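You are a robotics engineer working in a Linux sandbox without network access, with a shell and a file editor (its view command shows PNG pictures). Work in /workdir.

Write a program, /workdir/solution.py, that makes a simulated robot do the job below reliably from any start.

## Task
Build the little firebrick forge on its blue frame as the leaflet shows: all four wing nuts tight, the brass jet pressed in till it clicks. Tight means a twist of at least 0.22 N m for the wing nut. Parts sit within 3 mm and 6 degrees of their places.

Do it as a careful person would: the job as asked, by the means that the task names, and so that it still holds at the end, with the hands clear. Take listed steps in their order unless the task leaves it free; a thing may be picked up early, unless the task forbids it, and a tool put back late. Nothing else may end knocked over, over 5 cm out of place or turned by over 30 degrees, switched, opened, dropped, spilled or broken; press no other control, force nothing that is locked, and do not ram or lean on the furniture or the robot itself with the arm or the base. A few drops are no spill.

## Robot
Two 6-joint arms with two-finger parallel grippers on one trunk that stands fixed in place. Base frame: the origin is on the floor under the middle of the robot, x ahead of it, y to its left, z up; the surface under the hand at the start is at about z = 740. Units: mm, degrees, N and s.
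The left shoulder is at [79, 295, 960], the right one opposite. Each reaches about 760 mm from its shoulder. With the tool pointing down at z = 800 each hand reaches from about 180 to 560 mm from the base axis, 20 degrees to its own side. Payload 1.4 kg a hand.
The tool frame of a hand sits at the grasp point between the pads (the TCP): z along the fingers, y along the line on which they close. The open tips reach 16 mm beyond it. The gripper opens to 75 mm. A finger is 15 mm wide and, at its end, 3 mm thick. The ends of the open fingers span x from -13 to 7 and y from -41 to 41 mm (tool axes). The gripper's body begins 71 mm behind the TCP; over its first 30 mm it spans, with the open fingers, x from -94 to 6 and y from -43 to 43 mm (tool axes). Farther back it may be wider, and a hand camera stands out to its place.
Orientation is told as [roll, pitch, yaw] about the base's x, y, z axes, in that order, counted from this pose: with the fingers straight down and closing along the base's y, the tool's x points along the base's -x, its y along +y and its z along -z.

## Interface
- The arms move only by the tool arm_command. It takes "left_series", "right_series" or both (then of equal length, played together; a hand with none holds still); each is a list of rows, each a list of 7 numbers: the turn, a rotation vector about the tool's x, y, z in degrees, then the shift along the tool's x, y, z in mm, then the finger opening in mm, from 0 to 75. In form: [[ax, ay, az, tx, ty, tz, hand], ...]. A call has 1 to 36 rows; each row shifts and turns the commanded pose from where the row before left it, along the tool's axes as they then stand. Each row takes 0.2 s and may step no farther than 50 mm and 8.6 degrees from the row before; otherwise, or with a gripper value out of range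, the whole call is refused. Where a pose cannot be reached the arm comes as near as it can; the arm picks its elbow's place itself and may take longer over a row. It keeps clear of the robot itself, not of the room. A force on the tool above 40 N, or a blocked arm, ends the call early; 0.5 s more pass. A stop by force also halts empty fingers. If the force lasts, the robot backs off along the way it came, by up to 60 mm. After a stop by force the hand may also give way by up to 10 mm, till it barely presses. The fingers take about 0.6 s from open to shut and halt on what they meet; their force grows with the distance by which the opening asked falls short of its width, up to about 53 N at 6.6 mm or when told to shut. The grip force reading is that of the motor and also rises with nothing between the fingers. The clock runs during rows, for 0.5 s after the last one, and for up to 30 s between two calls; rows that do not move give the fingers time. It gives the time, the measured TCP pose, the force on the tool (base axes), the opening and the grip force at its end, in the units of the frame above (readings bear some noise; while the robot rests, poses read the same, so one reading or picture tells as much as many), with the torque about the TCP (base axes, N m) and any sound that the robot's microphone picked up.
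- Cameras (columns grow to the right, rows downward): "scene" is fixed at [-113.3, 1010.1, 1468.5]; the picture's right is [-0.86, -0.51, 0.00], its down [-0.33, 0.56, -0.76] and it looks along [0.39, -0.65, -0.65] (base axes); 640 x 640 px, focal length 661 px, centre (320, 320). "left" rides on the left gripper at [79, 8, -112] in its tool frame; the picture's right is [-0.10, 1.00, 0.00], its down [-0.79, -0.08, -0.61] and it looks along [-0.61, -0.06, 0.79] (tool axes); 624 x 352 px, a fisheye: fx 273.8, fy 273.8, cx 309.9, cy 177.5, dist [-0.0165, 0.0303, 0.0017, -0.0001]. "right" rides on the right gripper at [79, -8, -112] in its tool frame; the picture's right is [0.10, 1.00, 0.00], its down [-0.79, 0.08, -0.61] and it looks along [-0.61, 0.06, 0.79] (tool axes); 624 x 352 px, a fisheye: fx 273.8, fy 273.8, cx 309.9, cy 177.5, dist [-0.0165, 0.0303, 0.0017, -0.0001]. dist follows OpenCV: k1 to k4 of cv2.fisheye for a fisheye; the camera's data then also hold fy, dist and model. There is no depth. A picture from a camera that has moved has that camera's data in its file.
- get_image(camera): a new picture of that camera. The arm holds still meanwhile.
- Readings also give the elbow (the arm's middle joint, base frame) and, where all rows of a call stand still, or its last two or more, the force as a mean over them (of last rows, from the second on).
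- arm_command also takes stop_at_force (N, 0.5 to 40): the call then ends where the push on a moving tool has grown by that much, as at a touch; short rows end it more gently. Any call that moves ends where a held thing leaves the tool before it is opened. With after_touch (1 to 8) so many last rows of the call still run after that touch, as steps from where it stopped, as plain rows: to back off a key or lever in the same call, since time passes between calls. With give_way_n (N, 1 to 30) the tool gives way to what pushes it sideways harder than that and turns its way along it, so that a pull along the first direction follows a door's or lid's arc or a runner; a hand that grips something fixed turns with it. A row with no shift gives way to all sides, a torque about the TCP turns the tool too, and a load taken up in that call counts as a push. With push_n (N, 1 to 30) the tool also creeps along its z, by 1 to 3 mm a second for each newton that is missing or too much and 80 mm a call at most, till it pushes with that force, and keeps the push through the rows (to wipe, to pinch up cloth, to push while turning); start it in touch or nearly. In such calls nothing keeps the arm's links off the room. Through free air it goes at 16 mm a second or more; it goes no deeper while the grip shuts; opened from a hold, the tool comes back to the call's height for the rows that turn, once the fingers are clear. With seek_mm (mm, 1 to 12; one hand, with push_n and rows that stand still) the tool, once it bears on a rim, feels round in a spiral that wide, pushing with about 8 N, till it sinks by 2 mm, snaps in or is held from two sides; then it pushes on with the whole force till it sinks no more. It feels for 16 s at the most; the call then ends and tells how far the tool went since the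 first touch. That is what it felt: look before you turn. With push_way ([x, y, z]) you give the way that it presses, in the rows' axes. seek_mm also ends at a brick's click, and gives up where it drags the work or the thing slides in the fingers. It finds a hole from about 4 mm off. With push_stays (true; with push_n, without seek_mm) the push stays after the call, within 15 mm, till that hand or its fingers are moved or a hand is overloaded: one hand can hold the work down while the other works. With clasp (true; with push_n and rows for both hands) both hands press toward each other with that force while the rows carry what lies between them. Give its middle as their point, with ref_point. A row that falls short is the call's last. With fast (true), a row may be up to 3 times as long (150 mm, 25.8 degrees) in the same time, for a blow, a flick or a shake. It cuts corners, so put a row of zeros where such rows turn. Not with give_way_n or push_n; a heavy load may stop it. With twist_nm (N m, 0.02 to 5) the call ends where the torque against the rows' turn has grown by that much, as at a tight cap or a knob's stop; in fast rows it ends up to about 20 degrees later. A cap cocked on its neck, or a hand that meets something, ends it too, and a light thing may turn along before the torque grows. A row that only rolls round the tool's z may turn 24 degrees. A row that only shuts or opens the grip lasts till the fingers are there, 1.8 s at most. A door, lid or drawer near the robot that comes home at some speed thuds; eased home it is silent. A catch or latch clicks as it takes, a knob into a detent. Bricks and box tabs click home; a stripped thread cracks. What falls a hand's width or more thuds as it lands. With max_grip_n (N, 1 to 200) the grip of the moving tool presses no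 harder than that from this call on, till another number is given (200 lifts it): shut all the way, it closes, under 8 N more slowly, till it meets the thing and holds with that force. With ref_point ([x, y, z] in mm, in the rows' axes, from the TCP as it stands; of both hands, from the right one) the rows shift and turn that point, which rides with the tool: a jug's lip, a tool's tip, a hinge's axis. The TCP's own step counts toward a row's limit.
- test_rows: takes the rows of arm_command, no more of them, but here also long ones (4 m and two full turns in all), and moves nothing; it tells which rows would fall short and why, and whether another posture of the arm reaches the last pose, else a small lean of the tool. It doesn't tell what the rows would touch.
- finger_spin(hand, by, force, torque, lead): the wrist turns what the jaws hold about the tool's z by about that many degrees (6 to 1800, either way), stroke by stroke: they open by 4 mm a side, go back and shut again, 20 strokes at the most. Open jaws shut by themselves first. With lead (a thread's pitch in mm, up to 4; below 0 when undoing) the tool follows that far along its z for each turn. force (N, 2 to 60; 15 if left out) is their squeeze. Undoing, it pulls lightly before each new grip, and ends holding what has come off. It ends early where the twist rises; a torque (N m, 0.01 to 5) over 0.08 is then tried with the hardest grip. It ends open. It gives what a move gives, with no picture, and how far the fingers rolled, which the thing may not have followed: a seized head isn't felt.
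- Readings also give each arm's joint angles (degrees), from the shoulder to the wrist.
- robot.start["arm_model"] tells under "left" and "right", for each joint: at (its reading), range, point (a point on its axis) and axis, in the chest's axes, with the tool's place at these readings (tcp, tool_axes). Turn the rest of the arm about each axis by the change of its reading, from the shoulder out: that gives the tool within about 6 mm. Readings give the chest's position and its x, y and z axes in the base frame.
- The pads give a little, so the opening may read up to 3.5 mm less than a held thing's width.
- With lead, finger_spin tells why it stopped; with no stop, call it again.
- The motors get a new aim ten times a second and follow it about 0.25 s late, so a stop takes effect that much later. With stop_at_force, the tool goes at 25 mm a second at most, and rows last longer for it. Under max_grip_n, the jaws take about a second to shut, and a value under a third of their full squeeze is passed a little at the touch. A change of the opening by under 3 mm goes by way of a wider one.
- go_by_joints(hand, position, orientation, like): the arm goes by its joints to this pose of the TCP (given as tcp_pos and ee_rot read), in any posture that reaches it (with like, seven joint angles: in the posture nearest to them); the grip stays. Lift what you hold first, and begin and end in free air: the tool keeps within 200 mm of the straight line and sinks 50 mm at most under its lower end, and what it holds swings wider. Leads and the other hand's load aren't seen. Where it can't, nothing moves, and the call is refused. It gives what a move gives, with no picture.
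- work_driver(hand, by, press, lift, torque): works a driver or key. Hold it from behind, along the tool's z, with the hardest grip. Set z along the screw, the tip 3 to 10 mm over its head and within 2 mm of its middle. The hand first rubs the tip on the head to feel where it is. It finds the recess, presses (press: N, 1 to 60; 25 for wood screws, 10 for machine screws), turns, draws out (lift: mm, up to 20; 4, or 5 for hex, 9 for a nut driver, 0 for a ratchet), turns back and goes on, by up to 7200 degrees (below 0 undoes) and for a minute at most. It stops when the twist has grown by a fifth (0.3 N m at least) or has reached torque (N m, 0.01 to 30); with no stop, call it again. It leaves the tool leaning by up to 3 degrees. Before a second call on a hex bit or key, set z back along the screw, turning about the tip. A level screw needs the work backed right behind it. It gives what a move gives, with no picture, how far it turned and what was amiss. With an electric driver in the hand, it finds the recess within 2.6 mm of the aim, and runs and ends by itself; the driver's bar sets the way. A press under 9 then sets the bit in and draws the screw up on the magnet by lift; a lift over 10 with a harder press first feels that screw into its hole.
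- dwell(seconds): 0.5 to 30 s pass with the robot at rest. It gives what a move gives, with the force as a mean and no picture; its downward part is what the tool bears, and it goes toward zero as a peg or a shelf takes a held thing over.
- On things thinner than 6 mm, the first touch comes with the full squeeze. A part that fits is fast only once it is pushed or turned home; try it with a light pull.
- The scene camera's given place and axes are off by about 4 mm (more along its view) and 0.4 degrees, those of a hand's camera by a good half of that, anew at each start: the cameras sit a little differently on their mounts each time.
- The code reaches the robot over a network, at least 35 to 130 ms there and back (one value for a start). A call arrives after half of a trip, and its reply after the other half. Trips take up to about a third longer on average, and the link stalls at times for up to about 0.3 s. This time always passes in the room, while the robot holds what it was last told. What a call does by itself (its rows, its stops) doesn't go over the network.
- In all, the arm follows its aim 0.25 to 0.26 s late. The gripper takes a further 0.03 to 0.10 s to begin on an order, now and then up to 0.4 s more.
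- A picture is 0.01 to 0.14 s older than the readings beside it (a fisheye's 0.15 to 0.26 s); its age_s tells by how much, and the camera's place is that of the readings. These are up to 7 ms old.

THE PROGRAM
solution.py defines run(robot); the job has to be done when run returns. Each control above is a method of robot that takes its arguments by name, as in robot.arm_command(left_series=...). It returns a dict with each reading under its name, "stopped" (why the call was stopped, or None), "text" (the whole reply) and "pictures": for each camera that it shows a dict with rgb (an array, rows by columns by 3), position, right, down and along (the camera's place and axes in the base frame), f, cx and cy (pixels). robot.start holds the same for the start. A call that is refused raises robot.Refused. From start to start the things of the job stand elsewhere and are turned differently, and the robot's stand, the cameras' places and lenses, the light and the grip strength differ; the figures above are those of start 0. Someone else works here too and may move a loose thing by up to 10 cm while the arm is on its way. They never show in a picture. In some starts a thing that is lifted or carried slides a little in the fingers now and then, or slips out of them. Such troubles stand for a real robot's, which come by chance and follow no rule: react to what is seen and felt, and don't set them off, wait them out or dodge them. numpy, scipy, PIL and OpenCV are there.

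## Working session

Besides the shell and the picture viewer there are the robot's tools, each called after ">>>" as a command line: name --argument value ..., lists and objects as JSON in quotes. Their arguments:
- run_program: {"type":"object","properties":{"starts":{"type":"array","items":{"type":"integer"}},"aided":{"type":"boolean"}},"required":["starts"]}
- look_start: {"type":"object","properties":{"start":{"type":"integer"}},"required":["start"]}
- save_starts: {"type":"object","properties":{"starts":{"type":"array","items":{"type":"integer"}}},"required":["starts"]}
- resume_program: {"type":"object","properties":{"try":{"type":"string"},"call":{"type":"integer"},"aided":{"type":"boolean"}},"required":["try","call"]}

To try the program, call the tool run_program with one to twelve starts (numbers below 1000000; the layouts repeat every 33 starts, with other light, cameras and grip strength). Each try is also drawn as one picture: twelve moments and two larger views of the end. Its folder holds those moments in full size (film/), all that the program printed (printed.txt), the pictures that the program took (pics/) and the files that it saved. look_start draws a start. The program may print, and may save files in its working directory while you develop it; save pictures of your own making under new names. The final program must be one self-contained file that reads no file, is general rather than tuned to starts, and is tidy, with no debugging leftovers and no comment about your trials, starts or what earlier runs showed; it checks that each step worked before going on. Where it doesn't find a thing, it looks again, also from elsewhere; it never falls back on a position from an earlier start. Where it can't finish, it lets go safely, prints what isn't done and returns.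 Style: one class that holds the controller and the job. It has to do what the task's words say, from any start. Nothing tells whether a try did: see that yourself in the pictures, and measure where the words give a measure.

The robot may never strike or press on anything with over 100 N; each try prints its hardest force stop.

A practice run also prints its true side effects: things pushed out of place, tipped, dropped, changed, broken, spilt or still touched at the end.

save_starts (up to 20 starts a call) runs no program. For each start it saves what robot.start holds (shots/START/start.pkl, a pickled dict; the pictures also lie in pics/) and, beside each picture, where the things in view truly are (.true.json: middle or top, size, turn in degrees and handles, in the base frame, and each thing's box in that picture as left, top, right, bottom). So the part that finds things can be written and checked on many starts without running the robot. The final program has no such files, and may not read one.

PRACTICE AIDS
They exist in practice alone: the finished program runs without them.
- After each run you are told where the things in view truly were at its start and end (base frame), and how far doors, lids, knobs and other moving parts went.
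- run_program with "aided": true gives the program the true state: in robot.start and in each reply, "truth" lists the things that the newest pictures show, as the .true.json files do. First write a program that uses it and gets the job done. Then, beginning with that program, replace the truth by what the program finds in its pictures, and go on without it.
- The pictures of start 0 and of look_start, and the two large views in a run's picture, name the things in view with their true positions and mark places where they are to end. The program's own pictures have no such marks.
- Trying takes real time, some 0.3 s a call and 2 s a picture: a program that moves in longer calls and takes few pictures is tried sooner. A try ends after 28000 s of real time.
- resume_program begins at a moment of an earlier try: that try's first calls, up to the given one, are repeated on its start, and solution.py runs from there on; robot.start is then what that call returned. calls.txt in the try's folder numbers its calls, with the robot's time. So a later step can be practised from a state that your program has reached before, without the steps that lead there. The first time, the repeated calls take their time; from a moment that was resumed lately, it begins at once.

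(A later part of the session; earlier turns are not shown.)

>>> run_program --starts '[77,78,79,80,81,82,83,84,85,86,87]' --aided true

```text
start 77: the program ran to its end; ended at 22 s after 21 calls; force stops 0; side effects: none; picture: runs/044_start77/film.png
truly, at the start (base frame, mm): forge frame middle [607.0, 24.0, 822.0], turned -170.0 degrees; flat firebrick middle [393.0, 190.0, 756.0], turned -5.0 degrees; flat firebrick middle [563.0, 182.0, 756.0], turned -2.0 degrees; flat firebrick middle [403.0, 291.0, 756.0], turned 13.0 degrees; flat firebrick middle [591.0, 281.0, 756.0], turned 8.0 degrees; flat firebrick middle [465.0, 416.0, 756.0], turned 9.0 degrees; bored firebrick middle [659.0, 438.0, 756.0], turned -108.0 degrees; long firebrick middle [566.0, -269.0, 768.0], turned 101.0 degrees; clamp bar middle [339.0, 17.0, 745.0], turned -85.0 degrees; long firebrick middle [740.0, -239.0, 768.0], turned 138.0 degrees; clamp bar middle [457.0, 19.0, 745.0], turned -94.0 degrees; short firebrick middle [700.0, -358.0, 768.0], turned -10.0 degrees; burner nozzle middle [616.0, -135.0, 763.0], turned -26.0 degrees; burner pipe middle [426.0, -313.0, 796.0], turned -96.0 degrees; air bell middle [388.0, -388.0, 765.0], turned -1.0 degrees; wing nut middle [437.0, -128.0, 749.0], turned 37.0 degrees
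truly, at the end (base frame, mm): forge frame middle [607.0, 24.0, 822.0], turned -170.0 degrees; flat firebrick middle [393.0, 190.0, 756.0], turned -5.0 degrees; flat firebrick middle [563.0, 182.0, 756.0], turned -2.0 degrees; flat firebrick middle [403.0, 291.0, 756.0], turned 13.0 degrees; flat firebrick middle [591.0, 281.0, 756.0], turned 8.0 degrees; flat firebrick middle [465.0, 416.0, 756.0], turned 9.0 degrees; bored firebrick middle [659.0, 438.0, 756.0], turned -108.0 degrees; long firebrick middle [566.0, -269.0, 768.0], turned 101.0 degrees; clamp bar middle [339.0, 17.0, 745.0], turned -85.0 degrees; long firebrick middle [740.0, -239.0, 768.0], turned 138.0 degrees; clamp bar middle [457.0, 19.0, 745.0], turned -94.0 degrees; short firebrick middle [700.0, -358.0, 768.0], turned -10.0 degrees; burner nozzle middle [616.0, -135.0, 763.0], turned -26.0 degrees; burner pipe middle [426.0, -313.0, 796.0], turned -96.0 degrees; air bell middle [388.0, -388.0, 765.0], turned -1.0 degrees; wing nut middle [437.0, -128.0, 749.0], turned 37.0 degrees

start 78: the program ran to its end; ended at 21 s after 21 calls; force stops 0; side effects: none; picture: runs/044_start78/film.png
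truly, at the start (base frame, mm): forge frame middle [447.0, 22.0, 822.0], turned -98.0 degrees; flat firebrick middle [514.0, 363.0, 756.0], turned 177.0 degrees; flat firebrick middle [448.0, 183.0, 756.0], turned 3.0 degrees; flat firebrick middle [316.0, 230.0, 756.0], turned -99.0 degrees; flat firebrick middle [503.0, 282.0, 756.0], turned 0.0 degrees; flat firebrick middle [338.0, 441.0, 756.0], turned 85.0 degrees; bored firebrick middle [498.0, 477.0, 756.0], turned -21.0 degrees; long firebrick middle [441.0, -129.0, 768.0], turned -94.0 degrees; clamp bar middle [230.0, 59.0, 745.0], turned -98.0 degrees; long firebrick middle [652.0, -152.0, 768.0], turned -21.0 degrees; clamp bar middle [296.0, -20.0, 745.0], turned -93.0 degrees; short firebrick middle [323.0, -358.0, 768.0], turned -95.0 degrees; burner nozzle middle [318.0, -203.0, 763.0], turned 98.0 degrees; burner pipe middle [390.0, -275.0, 796.0], turned -88.0 degrees; air bell middle [432.0, -385.0, 765.0], turned -41.0 degrees; wing nut middle [264.0, -329.0, 749.0], turned 2.0 degrees
truly, at the end (base frame, mm): forge frame middle [447.0, 22.0, 822.0], turned -98.0 degrees; flat firebrick middle [514.0, 363.0, 756.0], turned 177.0 degrees; flat firebrick middle [448.0, 183.0, 756.0], turned 3.0 degrees; flat firebrick middle [316.0, 230.0, 756.0], turned -99.0 degrees; flat firebrick middle [503.0, 282.0, 756.0], turned 0.0 degrees; flat firebrick middle [338.0, 441.0, 756.0], turned 85.0 degrees; bored firebrick middle [498.0, 477.0, 756.0], turned -21.0 degrees; long firebrick middle [441.0, -129.0, 768.0], turned -94.0 degrees; clamp bar middle [230.0, 59.0, 745.0], turned -98.0 degrees; long firebrick middle [652.0, -152.0, 768.0], turned -21.0 degrees; clamp bar middle [296.0, -20.0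, 745.0], turned -93.0 degrees; short firebrick middle [323.0, -358.0, 768.0], turned -95.0 degrees; burner nozzle middle [318.0, -203.0, 763.0], turned 98.0 degrees; burner pipe middle [390.0, -275.0, 796.0], turned -88.0 degrees; air bell middle [432.0, -385.0, 765.0], turned -41.0 degrees; wing nut middle [264.0, -329.0, 749.0], turned 2.0 degrees

start 79: the program ran to its end; ended at 22 s after 21 calls; force stops 0; side effects: none; picture: runs/044_start79/film.png
truly, at the start (base frame, mm): forge frame middle [526.0, 31.0, 822.0], turned -78.0 degrees; flat firebrick middle [353.0, 198.0, 756.0], turned -5.0 degrees; flat firebrick middle [542.0, 192.0, 756.0], turned -1.0 degrees; flat firebrick middle [374.0, 327.0, 756.0], turned 0.0 degrees; flat firebrick middle [544.0, 307.0, 756.0], turned 166.0 degrees; flat firebrick middle [343.0, 462.0, 756.0], turned 78.0 degrees; bored firebrick middle [525.0, 509.0, 756.0], turned -118.0 degrees; long firebrick middle [420.0, -225.0, 768.0], turned 85.0 degrees; clamp bar middle [279.0, 47.0, 745.0], turned -99.0 degrees; long firebrick middle [684.0, -283.0, 768.0], turned 154.0 degrees; clamp bar middle [373.0, 49.0, 745.0], turned -96.0 degrees; short firebrick middle [445.0, -455.0, 768.0], turned 24.0 degrees; burner nozzle middle [335.0, -106.0, 763.0], turned 72.0 degrees; burner pipe middle [434.0, -312.0, 796.0], turned -90.0 degrees; air bell middle [520.0, -292.0, 765.0], turned 85.0 degrees; wing nut middle [293.0, -177.0, 749.0], turned -104.0 degrees
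truly, at the end (base frame, mm): forge frame middle [526.0, 31.0, 822.0], turned -78.0 degrees; flat firebrick middle [353.0, 198.0, 756.0], turned -5.0 degrees; flat firebrick middle [542.0, 192.0, 756.0], turned -1.0 degrees; flat firebrick middle [374.0, 327.0, 756.0], turned 0.0 degrees; flat firebrick middle [544.0, 307.0, 756.0], turned 166.0 degrees; flat firebrick middle [343.0, 462.0, 756.0], turned 78.0 degrees; bored firebrick middle [525.0, 509.0, 756.0], turned -118.0 degrees; long firebrick middle [420.0, -225.0, 768.0], turned 85.0 degrees; clamp bar middle [279.0, 47.0, 745.0], turned -99.0 degrees; long firebrick middle [684.0, -283.0, 768.0], turned 154.0 degrees; clamp bar middle [373.0, 49.0, 745.0], turned -96.0 degrees; short firebrick middle [445.0, -455.0, 768.0], turned 24.0 degrees; burner nozzle middle [335.0, -106.0, 763.0], turned 72.0 degrees; burner pipe middle [434.0, -312.0, 796.0], turned -90.0 degrees; air bell middle [520.0, -292.0, 765.0], turned 85.0 degrees; wing nut middle [293.0, -177.0, 749.0], turned -104.0 degrees

start 80: the program ran to its end; ended at 23 s after 21 calls; force stops 0; side effects: none; picture: runs/044_start80/film.png
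truly, at the start (base frame, mm): forge frame middle [433.0, 135.0, 822.0], turned -89.0 degrees; flat firebrick middle [316.0, 295.0, 756.0], turned 5.0 degrees; flat firebrick middle [519.0, 289.0, 756.0], turned 11.0 degrees; flat firebrick middle [301.0, 388.0, 756.0], turned -1.0 degrees; flat firebrick middle [493.0, 392.0, 756.0], turned -7.0 degrees; flat firebrick middle [251.0, 525.0, 756.0], turned -53.0 degrees; bored firebrick middle [509.0, 519.0, 756.0], turned 153.0 degrees; long firebrick middle [595.0, -74.0, 768.0], turned 32.0 degrees; clamp bar middle [239.0, 101.0, 745.0], turned 90.0 degrees; long firebrick middle [418.0, -88.0, 768.0], turned 46.0 degrees; clamp bar middle [308.0, 145.0, 745.0], turned -92.0 degrees; short firebrick middle [724.0, -140.0, 768.0], turned 54.0 degrees; burner nozzle middle [253.0, -307.0, 763.0], turned 54.0 degrees; burner pipe middle [352.0, -213.0, 796.0], turned -87.0 degrees; air bell middle [438.0, -378.0, 765.0], turned 63.0 degrees; wing nut middle [278.0, -49.0, 749.0], turned -32.0 degrees
truly, at the end (base frame, mm): forge frame middle [433.0, 135.0, 822.0], turned -89.0 degrees; flat firebrick middle [316.0, 295.0, 756.0], turned 5.0 degrees; flat firebrick middle [519.0, 289.0, 756.0], turned 11.0 degrees; flat firebrick middle [301.0, 388.0, 756.0], turned -1.0 degrees; flat firebrick middle [493.0, 392.0, 756.0], turned -7.0 degrees; flat firebrick middle [251.0, 525.0, 756.0], turned -53.0 degrees; bored firebrick middle [509.0, 519.0, 756.0], turned 153.0 degrees; long firebrick middle [595.0, -74.0, 768.0], turned 32.0 degrees; clamp bar middle [239.0, 101.0, 745.0], turned 90.0 degrees; long firebrick middle [418.0, -88.0, 768.0], turned 46.0 degrees; clamp bar middle [308.0, 145.0, 745.0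], turned -92.0 degrees; short firebrick middle [724.0, -140.0, 768.0], turned 54.0 degrees; burner nozzle middle [253.0, -307.0, 763.0], turned 54.0 degrees; burner pipe middle [352.0, -213.0, 796.0], turned -87.0 degrees; air bell middle [438.0, -378.0, 765.0], turned 63.0 degrees; wing nut middle [278.0, -49.0, 749.0], turned -32.0 degrees

start 81: the program ran to its end; ended at 23 s after 21 calls; force stops 0; side effects: none; picture: runs/044_start81/film.png
truly, at the start (base frame, mm): forge frame middle [500.0, 62.0, 822.0], turned -80.0 degrees; flat firebrick middle [362.0, 240.0, 756.0], turned -1.0 degrees; flat firebrick middle [548.0, 238.0, 756.0], turned 5.0 degrees; flat firebrick middle [354.0, 328.0, 756.0], turned 1.0 degrees; flat firebrick middle [524.0, 340.0, 756.0], turned -18.0 degrees; flat firebrick middle [344.0, 471.0, 756.0], turned 16.0 degrees; bored firebrick middle [573.0, 554.0, 756.0], turned -12.0 degrees; long firebrick middle [510.0, -98.0, 768.0], turned -90.0 degrees; clamp bar middle [288.0, 98.0, 745.0], turned -89.0 degrees; long firebrick middle [544.0, -219.0, 768.0], turned -117.0 degrees; clamp bar middle [348.0, 81.0, 745.0], turned -100.0 degrees; short firebrick middle [379.0, -358.0, 768.0], turned 103.0 degrees; burner nozzle middle [679.0, -6.0, 763.0], turned 104.0 degrees; burner pipe middle [389.0, -209.0, 796.0], turned -100.0 degrees; air bell middle [589.0, -341.0, 765.0], turned 79.0 degrees; wing nut middle [349.0, -52.0, 749.0], turned -146.0 degrees
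truly, at the end (base frame, mm): forge frame middle [500.0, 62.0, 822.0], turned -80.0 degrees; flat firebrick middle [362.0, 240.0, 756.0], turned -1.0 degrees; flat firebrick middle [548.0, 238.0, 756.0], turned 5.0 degrees; flat firebrick middle [354.0, 328.0, 756.0], turned 1.0 degrees; flat firebrick middle [524.0, 340.0, 756.0], turned -18.0 degrees; flat firebrick middle [344.0, 471.0, 756.0], turned 16.0 degrees; bored firebrick middle [573.0, 554.0, 756.0], turned -12.0 degrees; long firebrick middle [510.0, -98.0, 768.0], turned -90.0 degrees; clamp bar middle [288.0, 98.0, 745.0], turned -89.0 degrees; long firebrick middle [544.0, -219.0, 768.0], turned -117.0 degrees; clamp bar middle [348.0, 81.0, 745.0], turned -100.0 degrees; short firebrick middle [379.0, -358.0, 768.0], turned 103.0 degrees; burner nozzle middle [679.0, -6.0, 763.0], turned 104.0 degrees; burner pipe middle [389.0, -209.0, 796.0], turned -100.0 degrees; air bell middle [589.0, -341.0, 765.0], turned 79.0 degrees; wing nut middle [349.0, -52.0, 749.0], turned -146.0 degrees

start 82: the program ran to its end; ended at 21 s after 22 calls; force stops 0; side effects: none; picture: runs/044_start82/film.png
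truly, at the start (base frame, mm): forge frame middle [478.0, 192.0, 822.0], turned -172.0 degrees; flat firebrick middle [297.0, 351.0, 756.0], turned -1.0 degrees; flat firebrick middle [484.0, 356.0, 756.0], turned 2.0 degrees; flat firebrick middle [301.0, 452.0, 756.0], turned 0.0 degrees; flat firebrick middle [482.0, 452.0, 756.0], turned -2.0 degrees; flat firebrick middle [300.0, 529.0, 756.0], turned 1.0 degrees; bored firebrick middle [374.0, 648.0, 756.0], turned 167.0 degrees; long firebrick middle [574.0, -5.0, 768.0], turned -93.0 degrees; clamp bar middle [229.0, 127.0, 745.0], turned -83.0 degrees; long firebrick middle [622.0, -220.0, 768.0], turned 9.0 degrees; clamp bar middle [324.0, 189.0, 745.0], turned -93.0 degrees; short firebrick middle [397.0, 18.0, 768.0], turned -150.0 degrees; burner nozzle middle [295.0, 44.0, 763.0], turned -162.0 degrees; burner pipe middle [303.0, -148.0, 796.0], turned -94.0 degrees; air bell middle [387.0, -93.0, 765.0], turned 32.0 degrees; wing nut middle [254.0, -53.0, 749.0], turned -81.0 degrees
truly, at the end (base frame, mm): forge frame middle [478.0, 192.0, 822.0], turned -172.0 degrees; flat firebrick middle [297.0, 351.0, 756.0], turned -1.0 degrees; flat firebrick middle [484.0, 356.0, 756.0], turned 2.0 degrees; flat firebrick middle [301.0, 452.0, 756.0], turned 0.0 degrees; flat firebrick middle [482.0, 452.0, 756.0], turned -2.0 degrees; flat firebrick middle [300.0, 529.0, 756.0], turned 1.0 degrees; bored firebrick middle [374.0, 648.0, 756.0], turned 167.0 degrees; long firebrick middle [574.0, -5.0, 768.0], turned -93.0 degrees; clamp bar middle [229.0, 127.0, 745.0], turned -83.0 degrees; long firebrick middle [622.0, -220.0, 768.0], turned 9.0 degrees; clamp bar middle [324.0, 189.0, 745.0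], turned -93.0 degrees; short firebrick middle [397.0, 18.0, 768.0], turned -150.0 degrees; burner nozzle middle [295.0, 44.0, 763.0], turned -162.0 degrees; burner pipe middle [303.0, -148.0, 796.0], turned -94.0 degrees; air bell middle [387.0, -93.0, 765.0], turned 32.0 degrees; wing nut middle [254.0, -53.0, 749.0], turned -81.0 degrees

start 83: the program ran to its end; ended at 22 s after 22 calls; force stops 0; side effects: none; picture: runs/044_start83/film.png
truly, at the start (base frame, mm): forge frame middle [477.0, 104.0, 822.0], turned 169.0 degrees; flat firebrick middle [298.0, 305.0, 756.0], turned 2.0 degrees; flat firebrick middle [491.0, 260.0, 756.0], turned 0.0 degrees; flat firebrick middle [283.0, 398.0, 756.0], turned 173.0 degrees; flat firebrick middle [481.0, 368.0, 756.0], turned 4.0 degrees; flat firebrick middle [304.0, 577.0, 756.0], turned -152.0 degrees; bored firebrick middle [467.0, 518.0, 756.0], turned 53.0 degrees; long firebrick middle [442.0, -69.0, 768.0], turned 86.0 degrees; clamp bar middle [234.0, 117.0, 745.0], turned 101.0 degrees; long firebrick middle [621.0, -239.0, 768.0], turned -105.0 degrees; clamp bar middle [310.0, 153.0, 745.0], turned -89.0 degrees; short firebrick middle [569.0, -360.0, 768.0], turned 145.0 degrees; burner nozzle middle [349.0, -382.0, 763.0], turned 9.0 degrees; burner pipe middle [352.0, -145.0, 796.0], turned -94.0 degrees; air bell middle [249.0, -296.0, 765.0], turned 139.0 degrees; wing nut middle [417.0, -124.0, 749.0], turned -10.0 degrees
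truly, at the end (base frame, mm): forge frame middle [477.0, 104.0, 822.0], turned 169.0 degrees; flat firebrick middle [298.0, 305.0, 756.0], turned 2.0 degrees; flat firebrick middle [491.0, 260.0, 756.0], turned 0.0 degrees; flat firebrick middle [283.0, 398.0, 756.0], turned 173.0 degrees; flat firebrick middle [481.0, 368.0, 756.0], turned 4.0 degrees; flat firebrick middle [304.0, 577.0, 756.0], turned -152.0 degrees; bored firebrick middle [467.0, 518.0, 756.0], turned 53.0 degrees; long firebrick middle [442.0, -69.0, 768.0], turned 86.0 degrees; clamp bar middle [234.0, 117.0, 745.0], turned 101.0 degrees; long firebrick middle [621.0, -239.0, 768.0], turned -105.0 degrees; clamp bar middle [310.0, 153.0, 745.0], turned -89.0 degrees; short firebrick middle [569.0, -360.0, 768.0], turned 145.0 degrees; burner nozzle middle [349.0, -382.0, 763.0], turned 9.0 degrees; burner pipe middle [352.0, -145.0, 796.0], turned -94.0 degrees; air bell middle [249.0, -296.0, 765.0], turned 139.0 degrees; wing nut middle [417.0, -124.0, 749.0], turned -10.0 degrees

start 84: the program ran to its end; ended at 22 s after 21 calls; force stops 0; side effects: none; picture: runs/044_start84/film.png
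truly, at the start (base frame, mm): forge frame middle [434.0, -9.0, 822.0], turned -93.0 degrees; flat firebrick middle [279.0, 140.0, 756.0], turned -2.0 degrees; flat firebrick middle [465.0, 143.0, 756.0], turned 3.0 degrees; flat firebrick middle [310.0, 241.0, 756.0], turned -17.0 degrees; flat firebrick middle [539.0, 255.0, 756.0], turned 1.0 degrees; flat firebrick middle [343.0, 409.0, 756.0], turned 38.0 degrees; bored firebrick middle [541.0, 412.0, 756.0], turned -130.0 degrees; long firebrick middle [608.0, -40.0, 768.0], turned 160.0 degrees; clamp bar middle [244.0, -27.0, 745.0], turned -94.0 degrees; long firebrick middle [275.0, -237.0, 768.0], turned -83.0 degrees; clamp bar middle [302.0, -63.0, 745.0], turned -87.0 degrees; short firebrick middle [573.0, -189.0, 768.0], turned -150.0 degrees; burner nozzle middle [568.0, -348.0, 763.0], turned 160.0 degrees; burner pipe middle [323.0, -322.0, 796.0], turned -75.0 degrees; air bell middle [426.0, -366.0, 765.0], turned -103.0 degrees; wing nut middle [457.0, -233.0, 749.0], turned 66.0 degrees
truly, at the end (base frame, mm): forge frame middle [434.0, -9.0, 822.0], turned -93.0 degrees; flat firebrick middle [279.0, 140.0, 756.0], turned -2.0 degrees; flat firebrick middle [465.0, 143.0, 756.0], turned 3.0 degrees; flat firebrick middle [310.0, 241.0, 756.0], turned -17.0 degrees; flat firebrick middle [539.0, 255.0, 756.0], turned 1.0 degrees; flat firebrick middle [343.0, 409.0, 756.0], turned 38.0 degrees; bored firebrick middle [541.0, 412.0, 756.0], turned -130.0 degrees; long firebrick middle [608.0, -40.0, 768.0], turned 160.0 degrees; clamp bar middle [244.0, -27.0, 745.0], turned -94.0 degrees; long firebrick middle [275.0, -237.0, 768.0], turned -83.0 degrees; clamp bar middle [302.0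, -63.0, 745.0], turned -87.0 degrees; short firebrick middle [573.0, -189.0, 768.0], turned -150.0 degrees; burner nozzle middle [568.0, -348.0, 763.0], turned 160.0 degrees; burner pipe middle [323.0, -322.0, 796.0], turned -75.0 degrees; air bell middle [426.0, -366.0, 765.0], turned -103.0 degrees; wing nut middle [457.0, -233.0, 749.0], turned 66.0 degrees

start 85: the program ran to its end; ended at 23 s after 21 calls; force stops 0; side effects: none; picture: runs/044_start85/film.png
truly, at the start (base frame, mm): forge frame middle [446.0, 73.0, 822.0], turned 104.0 degrees; flat firebrick middle [293.0, 240.0, 756.0], turned 0.0 degrees; flat firebrick middle [492.0, 243.0, 756.0], turned -5.0 degrees; flat firebrick middle [293.0, 314.0, 756.0], turned -178.0 degrees; flat firebrick middle [467.0, 369.0, 756.0], turned -138.0 degrees; flat firebrick middle [312.0, 463.0, 756.0], turned -85.0 degrees; bored firebrick middle [455.0, 541.0, 756.0], turned -1.0 degrees; long firebrick middle [562.0, -86.0, 768.0], turned -89.0 degrees; clamp bar middle [217.0, 97.0, 745.0], turned -87.0 degrees; long firebrick middle [430.0, -156.0, 768.0], turned -85.0 degrees; clamp bar middle [287.0, 64.0, 745.0], turned -85.0 degrees; short firebrick middle [596.0, -241.0, 768.0], turned 132.0 degrees; burner nozzle middle [475.0, -229.0, 763.0], turned -91.0 degrees; burner pipe middle [316.0, -238.0, 796.0], turned -85.0 degrees; air bell middle [313.0, -422.0, 765.0], turned -155.0 degrees; wing nut middle [268.0, -75.0, 749.0], turned 3.0 degrees
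truly, at the end (base frame, mm): forge frame middle [446.0, 73.0, 822.0], turned 104.0 degrees; flat firebrick middle [293.0, 240.0, 756.0], turned 0.0 degrees; flat firebrick middle [492.0, 243.0, 756.0], turned -5.0 degrees; flat firebrick middle [293.0, 314.0, 756.0], turned -178.0 degrees; flat firebrick middle [467.0, 369.0, 756.0], turned -138.0 degrees; flat firebrick middle [312.0, 463.0, 756.0], turned -85.0 degrees; bored firebrick middle [455.0, 541.0, 756.0], turned -1.0 degrees; long firebrick middle [562.0, -86.0, 768.0], turned -89.0 degrees; clamp bar middle [217.0, 97.0, 745.0], turned -87.0 degrees; long firebrick middle [430.0, -156.0, 768.0], turned -85.0 degrees; clamp bar middle [287.0, 64.0, 745.0], turned -85.0 degrees; short firebrick middle [596.0, -241.0, 768.0], turned 132.0 degrees; burner nozzle middle [475.0, -229.0, 763.0], turned -91.0 degrees; burner pipe middle [316.0, -238.0, 796.0], turned -85.0 degrees; air bell middle [313.0, -422.0, 765.0], turned -155.0 degrees; wing nut middle [268.0, -75.0, 749.0], turned 3.0 degrees

start 86: the program ran to its end; ended at 22 s after 21 calls; force stops 0; side effects: none; picture: runs/044_start86/film.png
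truly, at the start (base frame, mm): forge frame middle [529.0, -30.0, 822.0], turned 146.0 degrees; flat firebrick middle [323.0, 157.0, 756.0], turned 3.0 degrees; flat firebrick middle [553.0, 160.0, 756.0], turned 3.0 degrees; flat firebrick middle [358.0, 253.0, 756.0], turned -8.0 degrees; flat firebrick middle [535.0, 239.0, 756.0], turned -3.0 degrees; flat firebrick middle [368.0, 376.0, 756.0], turned -7.0 degrees; bored firebrick middle [542.0, 394.0, 756.0], turned -92.0 degrees; long firebrick middle [488.0, -196.0, 768.0], turned -88.0 degrees; clamp bar middle [295.0, -89.0, 745.0], turned -77.0 degrees; long firebrick middle [517.0, -291.0, 768.0], turned -67.0 degrees; clamp bar middle [356.0, -100.0, 745.0], turned -90.0 degrees; short firebrick middle [409.0, -534.0, 768.0], turned -31.0 degrees; burner nozzle middle [654.0, -240.0, 763.0], turned 138.0 degrees; burner pipe middle [367.0, -313.0, 796.0], turned -97.0 degrees; air bell middle [562.0, -526.0, 765.0], turned -130.0 degrees; wing nut middle [513.0, -380.0, 749.0], turned 58.0 degrees
truly, at the end (base frame, mm): forge frame middle [529.0, -30.0, 822.0], turned 146.0 degrees; flat firebrick middle [323.0, 157.0, 756.0], turned 3.0 degrees; flat firebrick middle [553.0, 160.0, 756.0], turned 3.0 degrees; flat firebrick middle [358.0, 253.0, 756.0], turned -8.0 degrees; flat firebrick middle [535.0, 239.0, 756.0], turned -3.0 degrees; flat firebrick middle [368.0, 376.0, 756.0], turned -7.0 degrees; bored firebrick middle [542.0, 394.0, 756.0], turned -92.0 degrees; long firebrick middle [488.0, -196.0, 768.0], turned -88.0 degrees; clamp bar middle [295.0, -89.0, 745.0], turned -77.0 degrees; long firebrick middle [517.0, -291.0, 768.0], turned -67.0 degrees; clamp bar middle [356.0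, -100.0, 745.0], turned -90.0 degrees; short firebrick middle [409.0, -534.0, 768.0], turned -31.0 degrees; burner nozzle middle [654.0, -240.0, 763.0], turned 138.0 degrees; burner pipe middle [367.0, -313.0, 796.0], turned -97.0 degrees; air bell middle [562.0, -526.0, 765.0], turned -130.0 degrees; wing nut middle [513.0, -380.0, 749.0], turned 58.0 degrees

start 87: the program ran to its end; ended at 21 s after 21 calls; force stops 0; side effects: none; picture: runs/044_start87/film.png
truly, at the start (base frame, mm): forge frame middle [532.0, 56.0, 822.0], turned -89.0 degrees; flat firebrick middle [416.0, 520.0, 756.0], turned -176.0 degrees; flat firebrick middle [560.0, 219.0, 756.0], turned -6.0 degrees; flat firebrick middle [392.0, 308.0, 756.0], turned 84.0 degrees; flat firebrick middle [574.0, 298.0, 756.0], turned -179.0 degrees; flat firebrick middle [401.0, 437.0, 756.0], turned 2.0 degrees; bored firebrick middle [613.0, 482.0, 756.0], turned -112.0 degrees; long firebrick middle [691.0, 113.0, 768.0], turned -4.0 degrees; clamp bar middle [341.0, 67.0, 745.0], turned -87.0 degrees; long firebrick middle [544.0, -315.0, 768.0], turned 12.0 degrees; clamp bar middle [393.0, 82.0, 745.0], turned -92.0 degrees; short firebrick middle [675.0, -99.0, 768.0], turned -38.0 degrees; burner nozzle middle [632.0, -230.0, 763.0], turned 19.0 degrees; burner pipe middle [427.0, -273.0, 796.0], turned -88.0 degrees; air bell middle [459.0, -155.0, 765.0], turned -101.0 degrees; wing nut middle [591.0, -132.0, 749.0], turned 85.0 degrees
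truly, at the end (base frame, mm): forge frame middle [532.0, 56.0, 822.0], turned -89.0 degrees; flat firebrick middle [416.0, 520.0, 756.0], turned -176.0 degrees; flat firebrick middle [560.0, 219.0, 756.0], turned -6.0 degrees; flat firebrick middle [392.0, 308.0, 756.0], turned 84.0 degrees; flat firebrick middle [574.0, 298.0, 756.0], turned -179.0 degrees; flat firebrick middle [401.0, 437.0, 756.0], turned 2.0 degrees; bored firebrick middle [613.0, 482.0, 756.0], turned -112.0 degrees; long firebrick middle [691.0, 113.0, 768.0], turned -4.0 degrees; clamp bar middle [341.0, 67.0, 745.0], turned -87.0 degrees; long firebrick middle [544.0, -315.0, 768.0], turned 12.0 degrees; clamp bar middle [393.0, 82.0, 745.0], turned -92.0 degrees; short firebrick middle [675.0, -99.0, 768.0], turned -38.0 degrees; burner nozzle middle [632.0, -230.0, 763.0], turned 19.0 degrees; burner pipe middle [427.0, -273.0, 796.0], turned -88.0 degrees; air bell middle [459.0, -155.0, 765.0], turned -101.0 degrees; wing nut middle [591.0, -132.0, 749.0], turned 85.0 degrees
```

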